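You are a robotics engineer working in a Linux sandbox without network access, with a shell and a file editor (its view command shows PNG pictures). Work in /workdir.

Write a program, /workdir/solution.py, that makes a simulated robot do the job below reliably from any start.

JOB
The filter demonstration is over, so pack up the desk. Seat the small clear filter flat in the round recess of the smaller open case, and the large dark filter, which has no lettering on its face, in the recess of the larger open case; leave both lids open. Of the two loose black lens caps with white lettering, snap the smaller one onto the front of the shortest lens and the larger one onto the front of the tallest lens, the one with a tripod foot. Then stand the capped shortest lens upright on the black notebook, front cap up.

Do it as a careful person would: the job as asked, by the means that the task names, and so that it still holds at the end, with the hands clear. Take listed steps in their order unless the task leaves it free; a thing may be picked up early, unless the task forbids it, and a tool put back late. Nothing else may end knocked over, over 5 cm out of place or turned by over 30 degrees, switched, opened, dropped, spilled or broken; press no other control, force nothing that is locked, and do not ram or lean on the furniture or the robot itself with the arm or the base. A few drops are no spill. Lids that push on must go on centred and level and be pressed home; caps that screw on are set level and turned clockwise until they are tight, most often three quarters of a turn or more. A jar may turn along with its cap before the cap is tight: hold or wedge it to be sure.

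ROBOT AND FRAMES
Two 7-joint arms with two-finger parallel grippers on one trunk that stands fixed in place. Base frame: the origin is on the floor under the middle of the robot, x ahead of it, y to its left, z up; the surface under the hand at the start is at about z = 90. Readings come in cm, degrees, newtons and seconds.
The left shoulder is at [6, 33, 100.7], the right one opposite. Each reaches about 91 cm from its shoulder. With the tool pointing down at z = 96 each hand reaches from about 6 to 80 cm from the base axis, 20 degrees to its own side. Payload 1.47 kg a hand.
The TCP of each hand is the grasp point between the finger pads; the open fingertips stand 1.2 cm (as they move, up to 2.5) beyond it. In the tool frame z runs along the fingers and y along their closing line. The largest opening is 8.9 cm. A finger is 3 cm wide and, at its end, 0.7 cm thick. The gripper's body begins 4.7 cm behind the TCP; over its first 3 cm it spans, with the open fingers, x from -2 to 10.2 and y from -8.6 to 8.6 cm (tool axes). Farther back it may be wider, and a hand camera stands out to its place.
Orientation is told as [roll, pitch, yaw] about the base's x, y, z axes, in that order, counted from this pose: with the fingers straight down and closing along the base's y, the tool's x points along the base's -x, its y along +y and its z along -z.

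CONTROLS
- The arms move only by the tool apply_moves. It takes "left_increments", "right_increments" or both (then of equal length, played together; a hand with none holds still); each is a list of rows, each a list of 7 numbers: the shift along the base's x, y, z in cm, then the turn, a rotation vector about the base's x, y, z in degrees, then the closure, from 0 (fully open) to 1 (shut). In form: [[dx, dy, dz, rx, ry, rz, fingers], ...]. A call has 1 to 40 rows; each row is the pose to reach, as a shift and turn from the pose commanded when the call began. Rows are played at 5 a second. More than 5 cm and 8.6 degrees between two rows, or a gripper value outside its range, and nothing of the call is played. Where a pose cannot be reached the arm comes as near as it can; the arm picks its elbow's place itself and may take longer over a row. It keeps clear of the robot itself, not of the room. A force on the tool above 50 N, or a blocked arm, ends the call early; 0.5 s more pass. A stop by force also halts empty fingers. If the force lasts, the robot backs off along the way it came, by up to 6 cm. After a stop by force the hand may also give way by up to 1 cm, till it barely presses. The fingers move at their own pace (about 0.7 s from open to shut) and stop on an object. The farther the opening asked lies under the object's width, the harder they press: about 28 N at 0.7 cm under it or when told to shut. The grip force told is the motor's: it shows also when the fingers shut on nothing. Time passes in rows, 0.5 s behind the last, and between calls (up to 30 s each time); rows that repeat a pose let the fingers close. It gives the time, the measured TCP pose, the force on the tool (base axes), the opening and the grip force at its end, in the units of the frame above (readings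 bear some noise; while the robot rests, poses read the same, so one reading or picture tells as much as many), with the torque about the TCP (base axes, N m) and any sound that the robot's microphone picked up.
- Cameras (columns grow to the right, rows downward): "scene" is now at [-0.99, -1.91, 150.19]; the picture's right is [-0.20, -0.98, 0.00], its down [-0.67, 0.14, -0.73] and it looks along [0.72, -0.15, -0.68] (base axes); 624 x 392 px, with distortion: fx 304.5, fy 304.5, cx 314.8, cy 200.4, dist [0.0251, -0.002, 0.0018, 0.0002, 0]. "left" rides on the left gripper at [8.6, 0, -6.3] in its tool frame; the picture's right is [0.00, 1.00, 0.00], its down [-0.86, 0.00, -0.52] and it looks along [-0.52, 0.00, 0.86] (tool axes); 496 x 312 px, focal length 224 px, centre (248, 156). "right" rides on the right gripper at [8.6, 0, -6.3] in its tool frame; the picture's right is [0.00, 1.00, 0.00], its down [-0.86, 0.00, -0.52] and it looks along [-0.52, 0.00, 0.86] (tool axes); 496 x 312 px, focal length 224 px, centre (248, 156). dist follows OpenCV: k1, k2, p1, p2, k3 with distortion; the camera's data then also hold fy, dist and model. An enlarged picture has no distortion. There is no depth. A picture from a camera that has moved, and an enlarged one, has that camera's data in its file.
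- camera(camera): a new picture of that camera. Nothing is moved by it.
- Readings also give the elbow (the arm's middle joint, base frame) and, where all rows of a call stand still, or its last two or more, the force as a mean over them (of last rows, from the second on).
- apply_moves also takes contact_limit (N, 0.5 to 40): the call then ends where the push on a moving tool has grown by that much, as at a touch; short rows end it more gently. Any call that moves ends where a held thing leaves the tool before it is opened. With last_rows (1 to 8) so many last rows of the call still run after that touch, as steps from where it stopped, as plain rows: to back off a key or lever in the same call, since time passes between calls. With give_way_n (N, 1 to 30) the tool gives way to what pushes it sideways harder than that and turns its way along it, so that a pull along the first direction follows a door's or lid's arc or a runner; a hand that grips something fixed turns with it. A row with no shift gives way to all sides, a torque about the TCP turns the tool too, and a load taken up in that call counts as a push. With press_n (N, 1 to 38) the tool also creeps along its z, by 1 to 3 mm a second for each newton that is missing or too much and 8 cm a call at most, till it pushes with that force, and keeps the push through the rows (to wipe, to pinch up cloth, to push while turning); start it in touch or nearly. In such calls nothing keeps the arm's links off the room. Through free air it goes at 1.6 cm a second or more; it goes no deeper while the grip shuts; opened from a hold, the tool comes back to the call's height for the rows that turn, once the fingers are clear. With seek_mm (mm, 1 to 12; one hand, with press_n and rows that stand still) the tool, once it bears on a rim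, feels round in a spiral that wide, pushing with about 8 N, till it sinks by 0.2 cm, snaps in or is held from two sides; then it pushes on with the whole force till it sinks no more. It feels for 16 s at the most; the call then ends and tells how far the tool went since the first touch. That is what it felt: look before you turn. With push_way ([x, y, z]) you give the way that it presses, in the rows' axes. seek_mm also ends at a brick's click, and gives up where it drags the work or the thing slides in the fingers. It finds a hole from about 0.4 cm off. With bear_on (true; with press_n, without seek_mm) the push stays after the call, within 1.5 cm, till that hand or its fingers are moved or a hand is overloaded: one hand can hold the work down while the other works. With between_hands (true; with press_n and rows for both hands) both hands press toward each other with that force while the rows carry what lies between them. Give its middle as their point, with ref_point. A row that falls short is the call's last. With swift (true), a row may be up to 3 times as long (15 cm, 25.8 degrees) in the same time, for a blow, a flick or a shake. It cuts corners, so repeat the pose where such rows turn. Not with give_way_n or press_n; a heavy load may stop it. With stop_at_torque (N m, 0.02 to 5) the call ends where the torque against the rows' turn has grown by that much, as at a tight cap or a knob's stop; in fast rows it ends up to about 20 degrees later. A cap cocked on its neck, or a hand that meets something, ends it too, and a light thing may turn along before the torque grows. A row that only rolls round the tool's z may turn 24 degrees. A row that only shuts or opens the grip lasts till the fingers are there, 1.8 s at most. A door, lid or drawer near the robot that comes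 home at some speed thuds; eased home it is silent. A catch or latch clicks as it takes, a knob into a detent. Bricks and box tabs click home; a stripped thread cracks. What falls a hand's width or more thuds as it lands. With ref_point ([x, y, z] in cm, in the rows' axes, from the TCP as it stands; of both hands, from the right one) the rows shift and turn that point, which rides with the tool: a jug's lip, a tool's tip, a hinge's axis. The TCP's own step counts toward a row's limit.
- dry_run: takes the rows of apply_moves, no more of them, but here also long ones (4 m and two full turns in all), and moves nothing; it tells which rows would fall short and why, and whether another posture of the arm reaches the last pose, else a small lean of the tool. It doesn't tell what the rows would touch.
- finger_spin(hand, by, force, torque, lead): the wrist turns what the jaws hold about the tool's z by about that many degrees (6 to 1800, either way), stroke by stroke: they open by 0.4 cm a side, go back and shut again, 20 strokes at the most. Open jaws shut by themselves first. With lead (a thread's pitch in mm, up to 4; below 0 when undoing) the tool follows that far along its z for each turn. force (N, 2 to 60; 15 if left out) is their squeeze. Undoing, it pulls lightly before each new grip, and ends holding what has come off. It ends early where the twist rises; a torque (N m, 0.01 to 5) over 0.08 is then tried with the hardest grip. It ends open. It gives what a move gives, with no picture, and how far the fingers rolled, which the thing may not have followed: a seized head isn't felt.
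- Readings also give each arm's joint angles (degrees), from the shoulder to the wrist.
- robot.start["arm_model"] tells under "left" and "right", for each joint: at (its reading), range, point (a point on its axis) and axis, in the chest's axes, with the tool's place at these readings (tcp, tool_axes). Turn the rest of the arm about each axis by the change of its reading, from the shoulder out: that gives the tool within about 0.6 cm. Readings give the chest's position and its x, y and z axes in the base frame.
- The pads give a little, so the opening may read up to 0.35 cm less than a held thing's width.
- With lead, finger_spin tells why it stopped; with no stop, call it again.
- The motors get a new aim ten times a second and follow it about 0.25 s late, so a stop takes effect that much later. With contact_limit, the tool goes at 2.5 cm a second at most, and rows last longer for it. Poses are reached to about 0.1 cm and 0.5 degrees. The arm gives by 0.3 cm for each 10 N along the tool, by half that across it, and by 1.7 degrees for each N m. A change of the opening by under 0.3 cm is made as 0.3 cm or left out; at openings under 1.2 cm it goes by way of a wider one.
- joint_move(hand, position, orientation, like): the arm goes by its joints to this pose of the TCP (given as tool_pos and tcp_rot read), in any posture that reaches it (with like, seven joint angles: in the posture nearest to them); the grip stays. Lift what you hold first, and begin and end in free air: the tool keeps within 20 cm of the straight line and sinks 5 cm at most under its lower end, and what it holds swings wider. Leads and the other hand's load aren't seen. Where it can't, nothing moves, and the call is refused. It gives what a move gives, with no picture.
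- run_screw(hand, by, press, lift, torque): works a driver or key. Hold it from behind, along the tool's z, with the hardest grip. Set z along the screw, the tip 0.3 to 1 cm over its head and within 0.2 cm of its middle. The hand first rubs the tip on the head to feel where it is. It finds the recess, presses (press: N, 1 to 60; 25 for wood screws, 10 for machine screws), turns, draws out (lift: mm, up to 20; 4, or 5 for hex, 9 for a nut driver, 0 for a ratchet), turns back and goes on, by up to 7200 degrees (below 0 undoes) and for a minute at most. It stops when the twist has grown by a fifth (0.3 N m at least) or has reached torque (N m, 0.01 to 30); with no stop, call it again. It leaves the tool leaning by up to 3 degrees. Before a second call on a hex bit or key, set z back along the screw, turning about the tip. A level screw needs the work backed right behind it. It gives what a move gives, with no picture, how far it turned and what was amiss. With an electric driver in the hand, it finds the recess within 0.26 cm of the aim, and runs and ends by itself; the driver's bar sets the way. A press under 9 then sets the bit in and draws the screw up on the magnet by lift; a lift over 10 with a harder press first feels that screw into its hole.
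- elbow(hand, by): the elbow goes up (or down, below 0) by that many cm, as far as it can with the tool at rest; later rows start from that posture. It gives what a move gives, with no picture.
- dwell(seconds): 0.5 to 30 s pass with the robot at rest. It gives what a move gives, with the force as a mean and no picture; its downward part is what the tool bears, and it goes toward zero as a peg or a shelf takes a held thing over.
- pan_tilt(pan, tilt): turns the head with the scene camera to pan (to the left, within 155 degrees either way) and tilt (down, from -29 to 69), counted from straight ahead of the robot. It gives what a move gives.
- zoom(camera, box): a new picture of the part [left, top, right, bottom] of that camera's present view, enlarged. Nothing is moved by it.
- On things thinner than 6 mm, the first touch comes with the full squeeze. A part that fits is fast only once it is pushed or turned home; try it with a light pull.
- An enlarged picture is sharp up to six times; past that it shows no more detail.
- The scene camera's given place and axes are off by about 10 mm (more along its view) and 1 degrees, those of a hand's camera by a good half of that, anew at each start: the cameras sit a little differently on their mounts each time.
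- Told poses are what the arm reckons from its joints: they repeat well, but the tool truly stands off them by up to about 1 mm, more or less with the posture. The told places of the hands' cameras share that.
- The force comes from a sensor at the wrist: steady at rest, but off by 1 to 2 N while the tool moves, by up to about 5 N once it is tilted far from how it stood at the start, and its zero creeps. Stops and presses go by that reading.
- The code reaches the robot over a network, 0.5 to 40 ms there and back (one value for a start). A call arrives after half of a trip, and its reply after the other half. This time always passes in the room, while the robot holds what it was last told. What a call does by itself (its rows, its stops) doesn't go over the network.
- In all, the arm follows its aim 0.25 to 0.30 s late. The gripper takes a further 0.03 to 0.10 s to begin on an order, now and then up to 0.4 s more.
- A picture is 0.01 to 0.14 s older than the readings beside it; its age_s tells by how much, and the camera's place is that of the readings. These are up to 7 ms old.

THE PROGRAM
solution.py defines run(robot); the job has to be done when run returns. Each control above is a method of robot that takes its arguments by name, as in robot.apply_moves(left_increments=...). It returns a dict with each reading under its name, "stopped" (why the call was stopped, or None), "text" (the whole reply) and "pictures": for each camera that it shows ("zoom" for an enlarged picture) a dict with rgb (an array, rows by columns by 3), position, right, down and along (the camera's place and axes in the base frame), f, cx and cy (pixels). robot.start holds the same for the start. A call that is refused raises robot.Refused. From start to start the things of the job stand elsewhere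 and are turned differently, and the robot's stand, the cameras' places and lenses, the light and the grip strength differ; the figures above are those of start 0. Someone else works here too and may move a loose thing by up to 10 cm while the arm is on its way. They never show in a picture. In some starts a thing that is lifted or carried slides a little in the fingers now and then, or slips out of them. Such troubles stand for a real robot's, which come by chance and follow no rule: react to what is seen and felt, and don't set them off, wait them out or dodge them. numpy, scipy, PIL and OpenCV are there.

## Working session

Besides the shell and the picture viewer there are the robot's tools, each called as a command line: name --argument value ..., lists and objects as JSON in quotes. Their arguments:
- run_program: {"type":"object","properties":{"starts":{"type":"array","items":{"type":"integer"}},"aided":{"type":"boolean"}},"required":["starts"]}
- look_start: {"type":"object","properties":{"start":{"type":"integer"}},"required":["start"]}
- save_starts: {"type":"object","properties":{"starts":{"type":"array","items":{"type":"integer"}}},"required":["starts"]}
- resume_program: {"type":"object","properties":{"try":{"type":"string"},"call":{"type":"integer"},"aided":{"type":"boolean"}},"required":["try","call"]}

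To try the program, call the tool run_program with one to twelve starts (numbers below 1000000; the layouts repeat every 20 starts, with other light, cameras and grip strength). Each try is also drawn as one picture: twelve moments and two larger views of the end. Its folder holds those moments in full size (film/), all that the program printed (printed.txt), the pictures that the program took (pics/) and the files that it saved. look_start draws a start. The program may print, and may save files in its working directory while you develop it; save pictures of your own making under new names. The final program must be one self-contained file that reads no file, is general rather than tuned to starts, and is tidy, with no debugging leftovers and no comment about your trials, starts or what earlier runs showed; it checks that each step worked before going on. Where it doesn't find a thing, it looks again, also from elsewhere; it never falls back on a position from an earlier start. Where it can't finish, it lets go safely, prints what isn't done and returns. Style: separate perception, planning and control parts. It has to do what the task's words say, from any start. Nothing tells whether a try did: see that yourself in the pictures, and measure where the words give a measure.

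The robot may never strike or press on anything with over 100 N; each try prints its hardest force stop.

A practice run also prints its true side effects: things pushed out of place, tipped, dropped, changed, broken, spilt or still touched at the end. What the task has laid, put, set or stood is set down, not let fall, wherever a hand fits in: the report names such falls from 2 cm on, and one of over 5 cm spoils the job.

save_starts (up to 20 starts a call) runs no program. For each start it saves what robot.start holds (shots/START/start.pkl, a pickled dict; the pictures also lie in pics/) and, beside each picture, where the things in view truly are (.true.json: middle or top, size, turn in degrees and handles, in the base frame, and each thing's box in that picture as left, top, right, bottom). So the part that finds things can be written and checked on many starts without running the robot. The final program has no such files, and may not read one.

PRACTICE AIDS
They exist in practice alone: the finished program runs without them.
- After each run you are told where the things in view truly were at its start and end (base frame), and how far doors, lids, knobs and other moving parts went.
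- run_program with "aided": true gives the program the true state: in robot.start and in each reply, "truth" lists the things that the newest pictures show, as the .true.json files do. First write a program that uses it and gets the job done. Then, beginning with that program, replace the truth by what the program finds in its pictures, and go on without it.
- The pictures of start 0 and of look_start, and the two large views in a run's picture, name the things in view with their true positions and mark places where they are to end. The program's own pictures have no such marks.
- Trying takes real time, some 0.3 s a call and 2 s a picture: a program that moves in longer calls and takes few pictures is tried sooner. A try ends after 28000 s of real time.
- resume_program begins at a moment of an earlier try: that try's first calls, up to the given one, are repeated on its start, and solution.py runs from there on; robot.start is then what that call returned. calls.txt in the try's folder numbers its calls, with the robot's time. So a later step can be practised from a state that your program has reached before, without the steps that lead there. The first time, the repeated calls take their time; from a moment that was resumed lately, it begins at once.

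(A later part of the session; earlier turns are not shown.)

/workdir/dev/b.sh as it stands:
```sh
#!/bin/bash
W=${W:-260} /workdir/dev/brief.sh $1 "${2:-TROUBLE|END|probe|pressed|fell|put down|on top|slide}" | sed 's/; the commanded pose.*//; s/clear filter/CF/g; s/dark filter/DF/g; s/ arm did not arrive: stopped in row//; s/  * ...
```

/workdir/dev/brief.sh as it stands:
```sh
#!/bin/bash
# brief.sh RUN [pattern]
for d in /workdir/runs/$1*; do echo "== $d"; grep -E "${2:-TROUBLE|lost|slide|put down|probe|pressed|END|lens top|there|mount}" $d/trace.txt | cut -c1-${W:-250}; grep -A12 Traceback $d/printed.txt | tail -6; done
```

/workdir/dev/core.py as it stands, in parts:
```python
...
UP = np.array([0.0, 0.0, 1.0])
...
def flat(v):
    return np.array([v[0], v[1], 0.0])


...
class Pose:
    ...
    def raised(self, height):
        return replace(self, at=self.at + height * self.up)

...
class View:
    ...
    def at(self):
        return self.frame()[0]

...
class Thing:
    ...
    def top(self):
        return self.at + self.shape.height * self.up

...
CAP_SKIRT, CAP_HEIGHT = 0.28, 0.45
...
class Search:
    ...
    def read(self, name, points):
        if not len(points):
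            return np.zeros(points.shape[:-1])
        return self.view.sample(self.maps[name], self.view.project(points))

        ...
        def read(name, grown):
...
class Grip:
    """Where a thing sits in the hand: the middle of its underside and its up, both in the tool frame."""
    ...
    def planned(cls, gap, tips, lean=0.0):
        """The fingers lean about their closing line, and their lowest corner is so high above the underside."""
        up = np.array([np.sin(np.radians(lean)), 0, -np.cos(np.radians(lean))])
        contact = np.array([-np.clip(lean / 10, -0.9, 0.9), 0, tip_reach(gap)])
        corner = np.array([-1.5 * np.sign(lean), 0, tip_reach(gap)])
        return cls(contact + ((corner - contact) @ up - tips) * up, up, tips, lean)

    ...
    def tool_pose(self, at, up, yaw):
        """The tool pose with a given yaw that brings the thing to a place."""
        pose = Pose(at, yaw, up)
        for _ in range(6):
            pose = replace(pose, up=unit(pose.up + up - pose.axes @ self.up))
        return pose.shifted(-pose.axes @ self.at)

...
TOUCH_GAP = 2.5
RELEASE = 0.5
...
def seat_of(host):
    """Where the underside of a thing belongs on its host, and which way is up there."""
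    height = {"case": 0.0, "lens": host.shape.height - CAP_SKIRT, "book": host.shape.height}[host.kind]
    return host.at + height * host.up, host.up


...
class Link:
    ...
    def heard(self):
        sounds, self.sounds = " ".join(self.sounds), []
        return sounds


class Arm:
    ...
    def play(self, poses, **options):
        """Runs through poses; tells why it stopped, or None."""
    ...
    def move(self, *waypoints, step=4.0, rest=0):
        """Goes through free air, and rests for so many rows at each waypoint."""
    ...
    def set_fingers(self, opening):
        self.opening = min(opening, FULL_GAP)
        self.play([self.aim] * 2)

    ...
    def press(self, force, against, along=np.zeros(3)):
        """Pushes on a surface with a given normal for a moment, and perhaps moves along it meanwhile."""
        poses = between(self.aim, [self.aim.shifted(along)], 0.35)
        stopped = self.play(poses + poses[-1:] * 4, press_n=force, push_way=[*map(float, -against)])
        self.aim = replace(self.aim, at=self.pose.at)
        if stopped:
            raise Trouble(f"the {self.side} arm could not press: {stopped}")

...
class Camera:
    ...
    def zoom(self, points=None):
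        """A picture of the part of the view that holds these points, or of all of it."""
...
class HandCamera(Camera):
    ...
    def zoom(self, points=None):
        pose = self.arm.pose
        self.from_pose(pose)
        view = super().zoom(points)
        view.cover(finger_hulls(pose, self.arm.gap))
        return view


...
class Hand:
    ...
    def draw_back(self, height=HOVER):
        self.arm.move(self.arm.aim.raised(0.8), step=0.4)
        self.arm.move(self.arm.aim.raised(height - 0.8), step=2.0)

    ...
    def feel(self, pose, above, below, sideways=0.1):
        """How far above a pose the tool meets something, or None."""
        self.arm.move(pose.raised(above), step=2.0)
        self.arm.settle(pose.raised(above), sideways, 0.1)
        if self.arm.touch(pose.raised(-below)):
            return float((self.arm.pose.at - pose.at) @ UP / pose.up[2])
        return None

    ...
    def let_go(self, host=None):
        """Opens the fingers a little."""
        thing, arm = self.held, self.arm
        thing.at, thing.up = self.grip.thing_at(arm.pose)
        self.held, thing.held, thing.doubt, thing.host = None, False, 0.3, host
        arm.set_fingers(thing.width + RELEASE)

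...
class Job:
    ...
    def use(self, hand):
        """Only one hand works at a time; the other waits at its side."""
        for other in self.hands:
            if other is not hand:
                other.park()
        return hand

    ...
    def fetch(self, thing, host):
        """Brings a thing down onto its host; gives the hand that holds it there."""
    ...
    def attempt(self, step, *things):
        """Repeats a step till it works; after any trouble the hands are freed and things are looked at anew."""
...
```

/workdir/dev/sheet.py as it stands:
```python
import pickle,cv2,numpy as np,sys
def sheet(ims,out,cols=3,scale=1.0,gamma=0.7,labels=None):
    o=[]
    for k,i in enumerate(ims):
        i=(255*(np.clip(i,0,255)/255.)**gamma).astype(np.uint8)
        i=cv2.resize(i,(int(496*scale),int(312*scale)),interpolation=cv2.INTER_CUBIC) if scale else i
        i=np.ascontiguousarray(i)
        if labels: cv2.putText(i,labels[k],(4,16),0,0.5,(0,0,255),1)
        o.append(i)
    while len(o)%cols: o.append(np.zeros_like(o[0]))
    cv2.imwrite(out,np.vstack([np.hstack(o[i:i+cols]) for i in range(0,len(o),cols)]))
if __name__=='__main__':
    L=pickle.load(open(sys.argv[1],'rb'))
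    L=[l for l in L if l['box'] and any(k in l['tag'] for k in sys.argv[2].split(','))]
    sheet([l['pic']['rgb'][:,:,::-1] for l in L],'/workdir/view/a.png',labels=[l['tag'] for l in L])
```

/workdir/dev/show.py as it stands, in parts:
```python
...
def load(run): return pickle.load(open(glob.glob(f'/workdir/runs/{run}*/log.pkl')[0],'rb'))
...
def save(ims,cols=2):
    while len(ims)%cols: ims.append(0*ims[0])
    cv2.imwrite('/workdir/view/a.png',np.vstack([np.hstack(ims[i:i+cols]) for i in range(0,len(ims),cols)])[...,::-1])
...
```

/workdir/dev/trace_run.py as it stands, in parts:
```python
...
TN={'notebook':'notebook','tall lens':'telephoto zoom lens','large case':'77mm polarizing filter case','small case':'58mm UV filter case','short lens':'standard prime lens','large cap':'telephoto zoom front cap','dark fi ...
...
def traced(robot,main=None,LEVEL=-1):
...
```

```bash
cd /workdir; python3 - <<'E'
import sys; sys.path.insert(0,'/workdir/dev')
from show import *
L=load('037_start96')
for i in list(range(153,172)):
    l=L[i]; a=l['T']['standard prime front cap']; b=l['T']['standard prime lens']
    print(i+1,l['read'].get('time_s'),a['centre'],a['foot_top_z'],a['tilt'],a['yaw'],b['centre'],b['foot_top_z'],b['yaw'])
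print(a)
ims=[]
for i in (165,166,167,168): ims.append(cv2.resize((255*(L[i-1]['pic']['rgb']/255)**.7).astype(np.uint8),None,fx=1.3,fy=1.3))
save(ims,2)
E
grep -h "lens top" runs/03[0-7]*/trace.txt | awk '{printf "%s ",$5}'; echo; grep -h "pressed" runs/03[0-7]*/trace.txt runs/02[3-9]*/trace.txt | awk '{printf "%s/%s/%s ",$4,substr($5,1,1),$6}'; cat dev/aid.py
```

```text
154 1650.7 [46.2, -20.6, 99.5] [99.1, 99.9] 0 -73.0 [48.0, -20.4, 93.6] [90.8, 96.3] -93.0
155 1713.2 [48.0, -20.3, 96.5] [95.9, 97.2] 4 -74.0 [48.1, -20.3, 93.6] [90.8, 96.3] -94.0
156 1717.3 [48.0, -20.3, 96.5] [95.9, 97.2] 4 -74.0 [48.1, -20.3, 93.6] [90.8, 96.3] -94.0
157 1722.7 [48.0, -20.3, 96.5] [95.9, 97.2] 4 -74.0 [48.1, -20.3, 93.6] [90.8, 96.3] -94.0
158 1727.8 [48.0, -20.3, 96.5] [95.9, 97.2] 4 -74.0 [48.1, -20.3, 93.6] [90.8, 96.3] -94.0
159 1732.5 [48.0, -20.3, 96.5] [95.9, 97.2] 4 -74.0 [48.1, -20.3, 93.6] [90.8, 96.3] -94.0
160 1739.1 [48.0, -20.3, 96.5] [95.9, 97.2] 4 -74.0 [48.1, -20.3, 93.6] [90.8, 96.3] -94.0
161 1746.7 [48.0, -20.3, 96.5] [95.9, 97.2] 4 -74.0 [48.1, -20.3, 93.6] [90.8, 96.3] -94.0
162 1763.2 [48.0, -20.3, 96.5] [95.9, 97.2] 4 -74.0 [48.1, -20.3, 93.6] [90.8, 96.3] -94.0
163 1824.7 [48.0, -20.3, 96.5] [95.9, 97.2] 4 -74.0 [48.1, -20.3, 93.6] [90.8, 96.3] -94.0
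164 1827.9 [48.0, -20.3, 96.5] [95.9, 97.2] 4 -74.0 [48.1, -20.3, 93.6] [90.8, 96.3] -94.0
165 1832.7 [48.0, -20.3, 96.5] [95.9, 97.2] 4 -74.0 [48.1, -20.3, 93.6] [90.8, 96.3] -94.0
166 1838.3 [48.0, -20.3, 96.5] [95.9, 97.2] 4 -74.0 [48.1, -20.3, 93.6] [90.8, 96.3] -94.0
167 1842.8 [48.0, -20.3, 96.5] [95.9, 97.2] 4 -74.0 [48.1, -20.3, 93.6] [90.8, 96.3] -94.0
168 1859.6 [52.3, -37.9, 101.3] [100.9, 101.7] 0 -74.0 [52.3, -38.0, 98.3] [95.5, 101.0] -98.0
169 1884.4 [52.4, -37.9, 97.9] [97.5, 98.3] 0 -74.0 [52.4, -38.0, 94.9] [92.1, 97.6] -98.0
170 1887.7 [52.4, -37.9, 97.9] [97.5, 98.3] 0 -74.0 [52.4, -38.0, 94.9] [92.1, 97.6] -98.0
171 1892.0 [52.4, -37.9, 97.9] [97.5, 98.3] 0 -74.0 [52.4, -38.0, 94.9] [92.1, 97.6] -98.0
172 1894.2 [52.4, -37.9, 97.9] [97.5, 98.3] 0 -74.0 [52.4, -38.0, 94.9] [92.1, 97.6] -98.0
{'name': 'standard prime front cap', 'centre': [52.4, -37.9, 97.9], 'size': [6.0, 6.0, 0.8], 'yaw': -74.0, 'tilt': 0, 'foot_top_z': [97.5, 98.3]}
0.05 -0.01 0.07 0.13 0.11 0.09 -0.00 0.15 -0.03 0.11 0.12 0.13 0.08 0.17 0.16 0.05 0.22 0.10 0.33 0.06 
20/T/0.17 20/T/0.17 20/T/0.16 20/T/0.28 20/T/0.19 20/T/0.14 20/T/0.26 20/T/0.19 20/T/0.18 20/T/0.28 20/T/0.24 20/T/0.17 20/T/0.18 20/T/0.19 20/T/0.21 20/T/0.23 20/T/0.25 20/T/0.10 20/T/0.21 32/F/0.42 20/T/0.21 20/T/0.27 20/T/0.23 20/T/0.13 20/T/0.25 20/T/0.14 20/T/0.20 20/T/0.27 17/T/0.15 20/T/0.22 17/T/0.15 20/T/0.15 17/T/0.13 20/T/0.22 20/T/0.23 20/T/0.15 20/T/0.16 20/T/0.21 32/F/0.37 23/T/0.41 17/T/0.14 20/T/0.27 20/T/0.18 20/T/0.17 20/T/0.23 20/T/0.25 20/T/0.23 20/T/0.17 20/T/0.18 14/T/0.22 20/T/0.15 32/F/0.42 17/T/0.15 20/T/0.25 20/T/0.18 20/T/0.25 20/T/0.21 20/T/0.25 20/T/0.42 20/T/0.18 20/T/0.20 20/T/0.25 from core import *
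import pickle
class Rec:
    """wraps the robot: keeps the truth and every picture"""
    def __init__(s,robot):
        s.r=robot; s.start=robot.start; s.Refused=robot.Refused; s.T={}; s.log=[]; s.last={}; s.tag=''; s.take(robot.start)
    def take(s,r):
        for t in r.get('truth') or []: s.T[t['name']]={**s.T.get(t['name'],{}),**t}
        s.last.update({k:v for k,v in r.items() if k not in('pictures','truth','text')})
    def __getattr__(s,n):
        def f(**kw):
            r=getattr(s.r,n)(**kw); s.take(r)
            for c,p in r['pictures'].items():
                s.log.append(dict(tag=s.tag,cam=kw.get('camera',c),box=kw.get('box'),pic=p,read=dict(s.last),T=dict(s.T)))
            return r
        return f
    def save(s,n='log.pkl'): pickle.dump(s.log,open(n,'wb'))
    def c(s,n): t=s.T[n]; return np.array(t.get('centre',t.get('top')),float)
NAMES=dict(uv='58mm UV filter',pol='77mm polarizing filter',c58='58mm UV filter case',c77='77mm polarizing filter case',prime='standard prime lens',tele='telephoto zoom lens',cap58='standard prime front cap',cap77='telephoto zoom front cap',book='notebook')
def true_obstacles(rec):
    t=rec.c(NAMES['tele']); yaw=rec.T[NAMES['tele']]['yaw']
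    return [Obstacle(t,113,4.4),Obstacle(t+5.8*heading(yaw),104.5,0.3,(2,2),yaw),Obstacle(rec.c(NAMES['prime']),97,3.8)]
def zoom_at(link,cam,pose,c,w):
    ax=pose.axes; pos=pose.at+ax@[8.6,0,-6.3]; r=ax@[0,1,0]; d=ax@[-.856,0,-.517]; a=ax@[-.517,0,.856]
    v=c-pos; z=v@a; u,vv=248+224.3*(v@r)/z,156+224.3*(v@d)/z; w=w*224.3/z; hh=w*312/496
    box=[max(0,int(u-w)),max(0,int(vv-hh)),min(496,int(u+w)),min(312,int(vv+hh))]
    return link.call('zoom',camera=cam,box=box)['pictures']['zoom']
def park(arm):
    k=arm.kinematics; s=1 if arm.side=='left' else -1
    at=k.shoulder+heading(s*85)*30; at[2]=126
    p=Pose(at,k.plain_yaw(at))
    if arm.aim.at[2]<122:
        at=arm.aim.at; d=flat(at-k.shoulder)
        arm.move(arm.aim.at_height(max(at[2],104)), Pose(flat(k.shoulder)+unit(d)*min(norm(d),48)+UP*123,arm.aim.yaw))
    arm.swing(p,k.elbow_up(p))
def ready(arm,goal):
    k=arm.kinematics; d=flat(goal.at-k.shoulder); at=flat(k.shoulder)+unit(d)*np.clip(norm(d),25,46)+UP*123
    p=Pose(at,goal.yaw); arm.swing(p,k.elbow_up(p))
```

View /workdir/view/a.png

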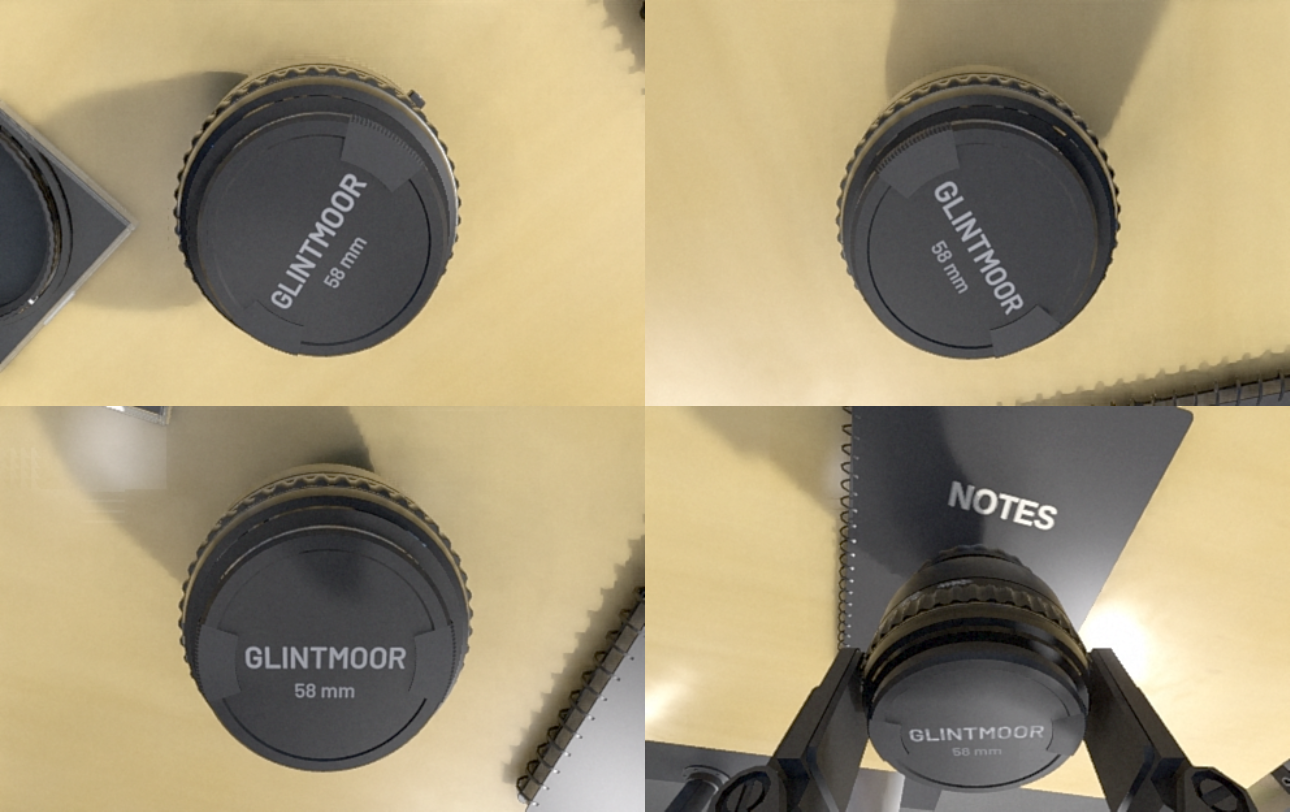

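```bash
cd /workdir; grep -h "plan .* cap" runs/03*/trace.txt runs/02[3-9]*/trace.txt | awk '{print $4,$NF}' | sort | uniq -c
cat > dev/exp_snap.py <<'E'
from trace_run import *
def top_press(h,cap,lens,rec):
    arm=h.arm; N=core.note
    pose=Grip.planned(TOUCH_GAP,0.0,h.grip.lean).tool_pose(flat(cap.at)+(lens.top[2]+CAP_HEIGHT)*UP,UP,arm.aim.yaw)
    arm.move(pose.raised(1.5),step=.5); arm.set_fingers(TOUCH_GAP); met=h.feel(pose,1.3,.4)
    h.camera.zoom(); N('loose',cap,rec.T[TN[cap.name]]['centre'],lens,met)
    axis,steered,heights=arm.pose.at,np.zeros(3),[]; h.link.heard(); log=[]
    for force in range(5,33,3):
        back=flat(axis-arm.pose.at); arm.press(force,lens.up,back); steered=steered+back; heights.append(arm.pose.at[2]); s=h.link.heard()
        log.append(f"{force}:{arm.pose.at[2]-axis[2]:.2f}{s}")
        if 'snap' in s: break
    arm.press(force+3,lens.up); log.append(f"{arm.pose.at[2]-axis[2]:.2f}")
    for lighter in np.linspace(force,1,4)[1:]: arm.press(float(lighter),lens.up,-steered/3)
    log.append(f"end {arm.pose.at[2]-axis[2]:.2f}"+h.link.heard()); N('top press',' '.join(log))
    arm.move(pose.raised(1.5),step=.5); h.camera.zoom(); N('after',cap,rec.T[TN[cap.name]]['centre'],lens)
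def pull(h,cap,lens,rec,far):
    arm=h.arm; N=core.note
    pose=h.grip.tool_pose(flat(cap.at)+seat_of(lens)[0][2]*UP,UP,arm.aim.yaw)
    arm.set_fingers(cap.width+.9); met=h.feel(pose,1.3,0.0); arm.set_fingers(cap.width-.9)
    arm.play([arm.aim]*3); z0,f0=arm.pose.at[2],arm.read('force')[2]; log=[f'met {met} f0 {f0:.1f}']; p=arm.aim
    for d in np.arange(.1,far,.1):
        s=arm.play([p.raised(d)]*3); log.append(f"{arm.pose.at[2]-z0:.2f}:{arm.read('force')[2]:.1f}{h.link.heard()}{s or ''}")
    h.camera.zoom(); N('pull',' '.join(log),cap,lens)
    arm.move(p,step=.1); arm.set_fingers(cap.width+RELEASE); h.camera.zoom(); N('pulled',cap,rec.T[TN[cap.name]]['centre'],lens,h.link.heard())
def main(rec):
    J=core.Job(rec); D=J.desk; J.attempt(J.get_bearings)
    for a,b in (('small cap','short lens'),('large cap','tall lens')):
        cap,lens=D[a],D[b]
        def step(cap,lens):
            h=J.fetch(cap,lens); h.let_go(lens); pull(h,cap,lens,rec,.55); top_press(h,cap,lens,rec); pull(h,cap,lens,rec,.95); top_press(h,cap,lens,rec); h.draw_back()
        J.attempt(step,cap,lens)
    J.use(None); J.head.zoom()
E
cat > solution.py <<'E'
import sys; sys.path.insert(0,'/workdir/dev')
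from exp_snap import *
def run(robot): traced(robot,main)
E
```

```text
     40 large 0)
      1 large 22)
      1 large 8)
     48 small 0)
```

run_program --starts '[96,64]' --aided true

```text
start 96: the program ran to its end; ended at 1139 s after 806 calls; force stops 0; side effects: none; picture: runs/038_start96/film.png
truly, at the start (base frame, cm): 58mm UV filter middle [36.8, -8.5, 90.3], turned 44.0 degrees; 58mm UV filter case top [62.5, 2.9, 90.7], turned -16.0 degrees; 77mm polarizing filter middle [39.2, -8.0, 90.9], turned -89.0 degrees; 77mm polarizing filter case top [54.0, -8.1, 90.9], turned 90.0 degrees; standard prime lens middle [48.0, -21.0, 93.6], turned -90.0 degrees; telephoto zoom lens middle [52.0, 20.0, 101.5], turned -90.0 degrees; standard prime rear cap middle [48.0, -21.0, 90.7], turned -90.0 degrees; notebook middle [52.0, -38.0, 90.6], turned -90.0 degrees; telephoto lens focus ring middle [52.0, 20.0, 107.3], turned to 0.0 degrees (shut 0.0, open 110.0); telephoto lens zoom ring middle [52.0, 20.0, 102.5], turned to 0.0 degrees (shut 0.0, open 80.0); tripod collar middle [52.0, 18.6, 97.2], turned to 0.0 degrees (shut 0.0, open 90.0); telephoto zoom front cap middle [38.0, 20.0, 90.4], turned -90.0 degrees; standard lens focus ring middle [48.0, -21.0, 94.9], turned to 0.0 degrees (shut 0.0, open 110.0); standard prime front cap middle [37.0, -24.0, 90.4], turned -90.0 degrees; 77mm polarizer ring middle [39.2, -8.0, 91.3], turned to 0.0 degrees (shut 0.0, open 360.0); telephoto zoom rear cap middle [52.0, 20.0, 90.7], turned -90.0 degrees
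truly, at the end (base frame, cm): 58mm UV filter middle [36.8, -8.5, 90.3], turned 44.0 degrees; 58mm UV filter case top [62.5, 2.9, 90.7], turned -16.0 degrees; 77mm polarizing filter middle [39.2, -8.0, 90.9], turned -89.0 degrees; 77mm polarizing filter case top [54.0, -8.1, 90.9], turned 90.0 degrees; standard prime lens middle [48.3, -20.7, 93.6], turned -90.0 degrees; telephoto zoom lens middle [52.1, 19.9, 101.5], turned -90.0 degrees; standard prime rear cap middle [48.3, -20.7, 90.7], turned -90.0 degrees; notebook middle [52.0, -38.0, 90.6], turned -90.0 degrees
truly, parts that move: telephoto lens focus ring turns from 0 (shut) to 110 (open) degrees: 0 at the start, 0 to 0 on the way, 0 at the end; telephoto lens zoom ring turns from 0 (shut) to 80 (open) degrees: 0 at the start, 0 to 0 on the way, 0 at the end; tripod collar turns from 0 (shut) to 90 (open) degrees: 0 at the start, 0 to 0 on the way, 0 at the end; standard lens focus ring turns from 0 (shut) to 110 (open) degrees: 0 at the start, 0 to 0 on the way, 0 at the end; 77mm polarizer ring turns from 0 (shut) to 360 (open) degrees: 0 at the start, 0 to 0 on the way, 0 at the end; 58mm UV filter case lid turns from 0 (shut) to 175 (open) degrees: 175 at the start, 175 to 175 on the way, 175 at the end; 77mm polarizing filter case lid turns from 0 (shut) to 175 (open) degrees: 175 at the start, 175 to 175 on the way, 175 at the end; 58mm neutral density filter case lid turns from 0 (shut) to 175 (open) degrees: -0 at the start, -0 to -0 on the way, -0 at the end
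cpu 26 pics 177

start 64: the program ran to its end; ended at 1041 s after 740 calls; force stops 0; side effects: none; picture: runs/038_start64/film.png
truly, at the start (base frame, cm): 58mm UV filter middle [42.2, 4.5, 90.3], turned 61.0 degrees; 58mm UV filter case top [65.7, 1.0, 90.3], turned 129.0 degrees; 77mm polarizing filter middle [34.0, -8.0, 90.2], turned -90.0 degrees; 77mm polarizing filter case top [49.0, -8.0, 90.3], turned 90.0 degrees; standard prime lens middle [43.0, -21.0, 93.6], turned -90.0 degrees; telephoto zoom lens middle [47.0, 20.0, 101.5], turned -90.0 degrees; standard prime rear cap middle [43.0, -21.0, 90.7], turned -90.0 degrees; notebook middle [46.2, -38.9, 90.6], turned -5.0 degrees; telephoto lens focus ring middle [47.0, 20.0, 107.3], turned to 0.0 degrees (shut 0.0, open 110.0); telephoto lens zoom ring middle [47.0, 20.0, 102.5], turned to 0.0 degrees (shut 0.0, open 80.0); tripod collar middle [47.0, 18.6, 97.2], turned to 0.0 degrees (shut 0.0, open 90.0); telephoto zoom front cap middle [33.0, 20.0, 90.4], turned -90.0 degrees; 77mm polarizer ring middle [34.0, -8.0, 90.6], turned to -0.0 degrees (shut 0.0, open 360.0); telephoto zoom rear cap middle [47.0, 20.0, 90.7], turned -90.0 degrees; standard lens focus ring middle [43.0, -21.0, 94.9], turned to 0.0 degrees (shut 0.0, open 110.0); 77mm polarizing filter case middle [49.0, -8.0, 90.4], turned 90.0 degrees
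truly, at the end (base frame, cm): 58mm UV filter middle [42.2, 4.5, 90.3], turned 61.0 degrees; 58mm UV filter case top [65.7, 1.0, 90.3], turned 129.0 degrees; 77mm polarizing filter middle [34.0, -8.0, 90.2], turned -90.0 degrees; 77mm polarizing filter case top [49.0, -8.0, 90.3], turned 90.0 degrees; standard prime lens middle [43.3, -21.1, 93.6], turned -90.0 degrees; telephoto zoom lens middle [47.0, 19.9, 101.5], turned -90.0 degrees; standard prime rear cap middle [43.3, -21.1, 90.7], turned -90.0 degrees; notebook middle [46.2, -38.9, 90.6], turned -5.0 degrees
truly, parts that move: telephoto lens focus ring turns from 0 (shut) to 110 (open) degrees: 0 at the start, 0 to 0 on the way, 0 at the end; telephoto lens zoom ring turns from 0 (shut) to 80 (open) degrees: 0 at the start, 0 to 0 on the way, 0 at the end; tripod collar turns from 0 (shut) to 90 (open) degrees: 0 at the start, 0 to 0 on the way, 0 at the end; 77mm polarizer ring turns from 0 (shut) to 360 (open) degrees: -0 at the start, -0 to -0 on the way, -0 at the end; standard lens focus ring turns from 0 (shut) to 110 (open) degrees: 0 at the start, 0 to 0 on the way, 0 at the end; wide lens focus ring turns from 0 (shut) to 110 (open) degrees: 0 at the start, 0 to 0 on the way, 0 at the end; 77mm polarizing filter case lid turns from 0 (shut) to 175 (open) degrees: 175 at the start, 175 to 175 on the way, 175 at the end; 58mm neutral density filter case lid turns from 0 (shut) to 175 (open) degrees: -0 at the start, -0 to -0 on the way, -0 at the end
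cpu 20 pics 161
```

```bash
cd /workdir; W=330 dev/b.sh 038 'TROUBLE|top press|loose|after|pull|fell'
```

```text
== 038_start64
244s #27 pull met None f0 0.9 0.08:0.2 0.20:0.1 0.28:0.0 0.39:0.0 0.48:0.0 small cap [43.0 -21.1 t1 z96.7 y-91.0] short lens [43.0 -21.1 t0 z90.8 y-90.0]
247s #28 pulled small cap [43.0 -21.1 t0 z96.2 y-91.0] [43.0, -21.1, 96.6] short lens [43.0 -21.1 t0 z90.8 y-90.0] 
254s #29 loose small cap [43.0 -21.1 t0 z96.2 y-91.0] [43.0, -21.1, 96.6] short lens [43.0 -21.1 t0 z90.8 y-90.0] 0.23
270s #29 top press 5:-0.02 8:-0.03 11:-0.02 14:-0.03 17:-0.05 20:-0.12snap -0.13 end -0.12
271s #30 after small cap [43.0 -21.1 t0 z96.1 y-91.0] [43.0, -21.1, 96.5] short lens [43.0 -21.1 t0 z90.8 y-90.0]
290s #31 pull met None f0 0.3 0.10:-0.4 0.22:-3.0 0.31:-3.0 0.41:-3.1 0.41:-3.3 0.50:-3.2 0.62:-3.1 0.80:-3.0 0.91:-2.9 small cap [43.0 -21.1 t0 z97.0 y-91.0] short lens [43.0 -21.1 t0 z91.7 y-90.0]
294s #32 pulled small cap [43.0 -21.1 t0 z96.1 y-91.0] [43.0, -21.1, 96.5] short lens [43.0 -21.1 t0 z90.8 y-90.0] 
302s #33 loose small cap [43.0 -21.1 t0 z96.1 y-91.0] [43.0, -21.1, 96.5] short lens [43.0 -21.1 t0 z90.8 y-90.0] 0.12
325s #33 TROUBLE the right arm could not press: stopped in row 5 (right hand): the held thing left the tool
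372s #42 TROUBLE the small cap is not in sight
462s #59 TROUBLE not found: small cap
536s #76 TROUBLE not found: small cap
612s #93 TROUBLE not found: small cap
705s #110 TROUBLE not found: small cap
780s #127 TROUBLE not found: small cap
854s #144 TROUBLE not found: small cap
960s #153 pull met None f0 1.3 0.07:-0.4 0.19:-0.7 0.27:-0.4 0.37:-0.6 0.44:-0.7 large cap [47.0 19.9 t0 z112.5 y-82.0] tall lens [47.0 19.9 t0 z90.8 y-90.0]
963s #154 pulled large cap [47.0 19.9 t0 z112.1 y-82.0] [47.0, 19.9, 112.5] tall lens [47.0 19.9 t0 z90.8 y-90.0] 
970s #155 loose large cap [47.0 19.9 t0 z112.1 y-82.0] [47.0, 19.9, 112.5] tall lens [47.0 19.9 t0 z90.8 y-90.0] 0.19
985s #155 top press 5:0.00 8:-0.01 11:-0.02 14:-0.04 17:-0.09 20:-0.14snap -0.14 end -0.12
987s #156 after large cap [47.0 19.9 t0 z112.0 y-82.0] [47.0, 19.9, 112.3] tall lens [47.0 19.9 t0 z90.8 y-90.0]
1005s #157 pull met None f0 1.3 0.00:0.1 0.00:-2.8 0.01:-5.9 0.58:-0.2pop 0.47:-0.4 0.56:-0.3 0.66:-0.5 0.76:-0.5 0.84:-0.6 large cap [47.0 19.9 t0 z112.8 y-82.0] tall lens [47.0 19.9 t0 z90.8 y-90.0]
1009s #158 pulled large cap [47.0 19.8 t0 z112.1 y-82.0] [47.0, 19.8, 112.5] tall lens [47.0 19.9 t0 z90.8 y-90.0] 
1016s #159 loose large cap [47.0 19.8 t0 z112.1 y-82.0] [47.0, 19.8, 112.5] tall lens [47.0 19.9 t0 z90.8 y-90.0] 0.19
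1032s #159 top press 5:-0.01 8:-0.02 11:-0.03 14:-0.05 17:-0.09 20:-0.13snap -0.14 end -0.11
1033s #160 after large cap [47.0 19.8 t0 z112.0 y-82.0] [47.0, 19.8, 112.3] tall lens [47.0 19.9 t0 z90.8 y-90.0]
== 038_start96
272s #32 pull met None f0 1.9 0.01:0.9 0.12:0.2 0.24:0.3 0.33:0.3 0.43:0.0 small cap [48.0 -20.9 t0 z96.6 y-91.0] short lens [48.1 -20.9 t0 z90.8 y-90.0]
275s #33 pulled small cap [48.0 -20.9 t0 z96.2 y-91.0] [48.0, -20.9, 96.6] short lens [48.1 -20.9 t0 z90.8 y-90.0] 
281s #34 loose small cap [48.0 -20.9 t0 z96.2 y-91.0] [48.0, -20.9, 96.6] short lens [48.1 -20.9 t0 z90.8 y-90.0] 0.33
298s #34 top press 5:-0.03 8:-0.04 11:-0.05 14:-0.06 17:-0.11 20:-0.22snap -0.16 end -0.15
299s #35 after small cap [48.1 -20.8 t0 z96.1 y-91.0] [48.1, -20.8, 96.5] short lens [48.1 -20.8 t0 z90.8 y-90.0]
318s #36 pull met None f0 2.9 0.01:0.6 0.02:-2.1 0.11:-2.8 0.23:-3.0 0.34:-2.8 0.43:-3.1 0.55:-2.9 0.63:-3.1 0.71:-3.0 small cap [48.1 -20.9 t0 z96.8 y-91.0] short lens [48.1 -20.9 t0 z91.6 y-90.0]
322s #37 pulled small cap [48.1 -21.0 t0 z96.1 y-91.0] [48.1, -21.0, 96.5] short lens [48.1 -21.0 t0 z90.8 y-90.0] 
329s #38 loose small cap [48.1 -21.0 t0 z96.1 y-91.0] [48.1, -21.0, 96.5] short lens [48.1 -21.0 t0 z90.8 y-90.0] 0.19
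352s #38 TROUBLE the right arm could not press: stopped in row 5 (right hand): the held thing left the tool
400s #47 TROUBLE the small cap is not in sight
482s #64 TROUBLE not found: small cap
559s #81 TROUBLE not found: small cap
634s #98 TROUBLE not found: small cap
712s #115 TROUBLE not found: small cap
790s #132 TROUBLE not found: small cap
865s #149 TROUBLE not found: small cap
926s #156 TROUBLE the left 6 (left hand): the held thing left the tool
926s #156 fell large cap [35.4 18.3 t0 z90.0 y-90.0] [38. 20.1 90. ] [ 38. 20.1 116.1]
1055s #169 pull met None f0 0.2 0.00:0.3thud 0.08:-0.1 0.20:-0.1 0.30:-0.2 0.38:0.0 large cap [52.0 20.0 t1 z112.4 y-90.0] tall lens [52.0 20.0 t0 z90.8 y-90.0]
1058s #170 pulled large cap [52.0 20.0 t0 z112.1 y-90.0] [52.0, 20.0, 112.5] tall lens [52.0 20.0 t0 z90.8 y-90.0] 
1065s #171 loose large cap [52.1 20.0 t0 z112.1 y-90.0] [52.1, 20.0, 112.5] tall lens [52.0 20.0 t0 z90.8 y-90.0] 0.16
1081s #171 top press 5:-0.01 8:-0.02 11:-0.02 14:-0.05 17:-0.08 20:-0.14snap -0.15 end -0.11
1082s #172 after large cap [52.1 20.0 t0 z112.0 y-90.0] [52.1, 20.0, 112.3] tall lens [52.1 20.0 t0 z90.8 y-90.0]
1102s #173 pull met None f0 0.4 0.00:-1.9 0.22:0.1pop 0.30:0.2 0.38:0.1 0.48:-0.1 0.59:-0.1 0.69:-0.2 0.76:-0.1 0.88:0.0 large cap [52.1 20.0 t0 z112.8 y-90.0] tall lens [52.1 20.0 t0 z90.8 y-90.0]
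1106s #174 pulled large cap [52.1 19.9 t0 z112.1 y-90.0] [52.1, 19.9, 112.5] tall lens [52.1 20.0 t0 z90.8 y-90.0] 
1114s #175 loose large cap [52.1 19.9 t0 z112.1 y-90.0] [52.1, 19.9, 112.5] tall lens [52.1 20.0 t0 z90.8 y-90.0] 0.15
1129s #175 top press 5:-0.01 8:-0.02 11:-0.02 14:-0.04 17:-0.06 20:-0.11snap -0.13 end -0.10
1130s #176 after large cap [52.1 19.9 t0 z112.0 y-90.0] [52.1, 19.9, 112.3] tall lens [52.1 19.9 t0 z90.8 y-90.0]
```

```bash
cd /workdir; ls; ls src dev; wc -l src/*.py; cat dev/build.sh; cat dev/runner.py
```

```text
dev
pics
runs
shots
solution.py
src
start0
view
dev:
__pycache__
aid.py
b.sh
bench.py
brief.sh
build.sh
bundle.py
col.py
col2.py
core.py
data.py
det.pkl
det.py
det2.py
det3.py
det4.py
dims.py
dims2.py
dims3.py
drops.py
ed.py
exp.py
exp_snap.py
feas.py
final.py
kin0.py
montage.py
mount0.pkl
ortho.py
plan_all.py
runner.py
runner_backup.py
sheet.py
show.py
t1.py
t2.py
t3.py
t4.py
trace_run.py
truth.pkl
xlib.py

src:
a_head.py
b1_views.py
b2_things.py
c_plan.py
d_control.py
e_hand.py
f_job.py
   109 src/a_head.py
   213 src/b1_views.py
   531 src/b2_things.py
   460 src/c_plan.py
   169 src/d_control.py
   448 src/e_hand.py
   243 src/f_job.py
  2173 total
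#!/bin/bash
# dev/core.py keeps the trace lines; dev/final.py is the file without them
cd /workdir; python3 - <<'PY'
import glob,re
parts=[open(f).read().strip('\n') for f in sorted(glob.glob('src/*.py'))]
text='\n\n\n'.join(parts)+'\n'
open('dev/core.py','w').write(text+'\n\ndef note(*a, level=0):\n    NOTE[0](*a, level=level)\nNOTE=[lambda *a,level=0: None]\n')
open('dev/final.py','w').write(''.join(l for l in text.splitlines(True) if not re.match(r'\s*note\(',l)))
PY
import sys; sys.path.insert(0,'/workdir/dev')
from trace_run import traced
def run(robot): traced(robot)
```

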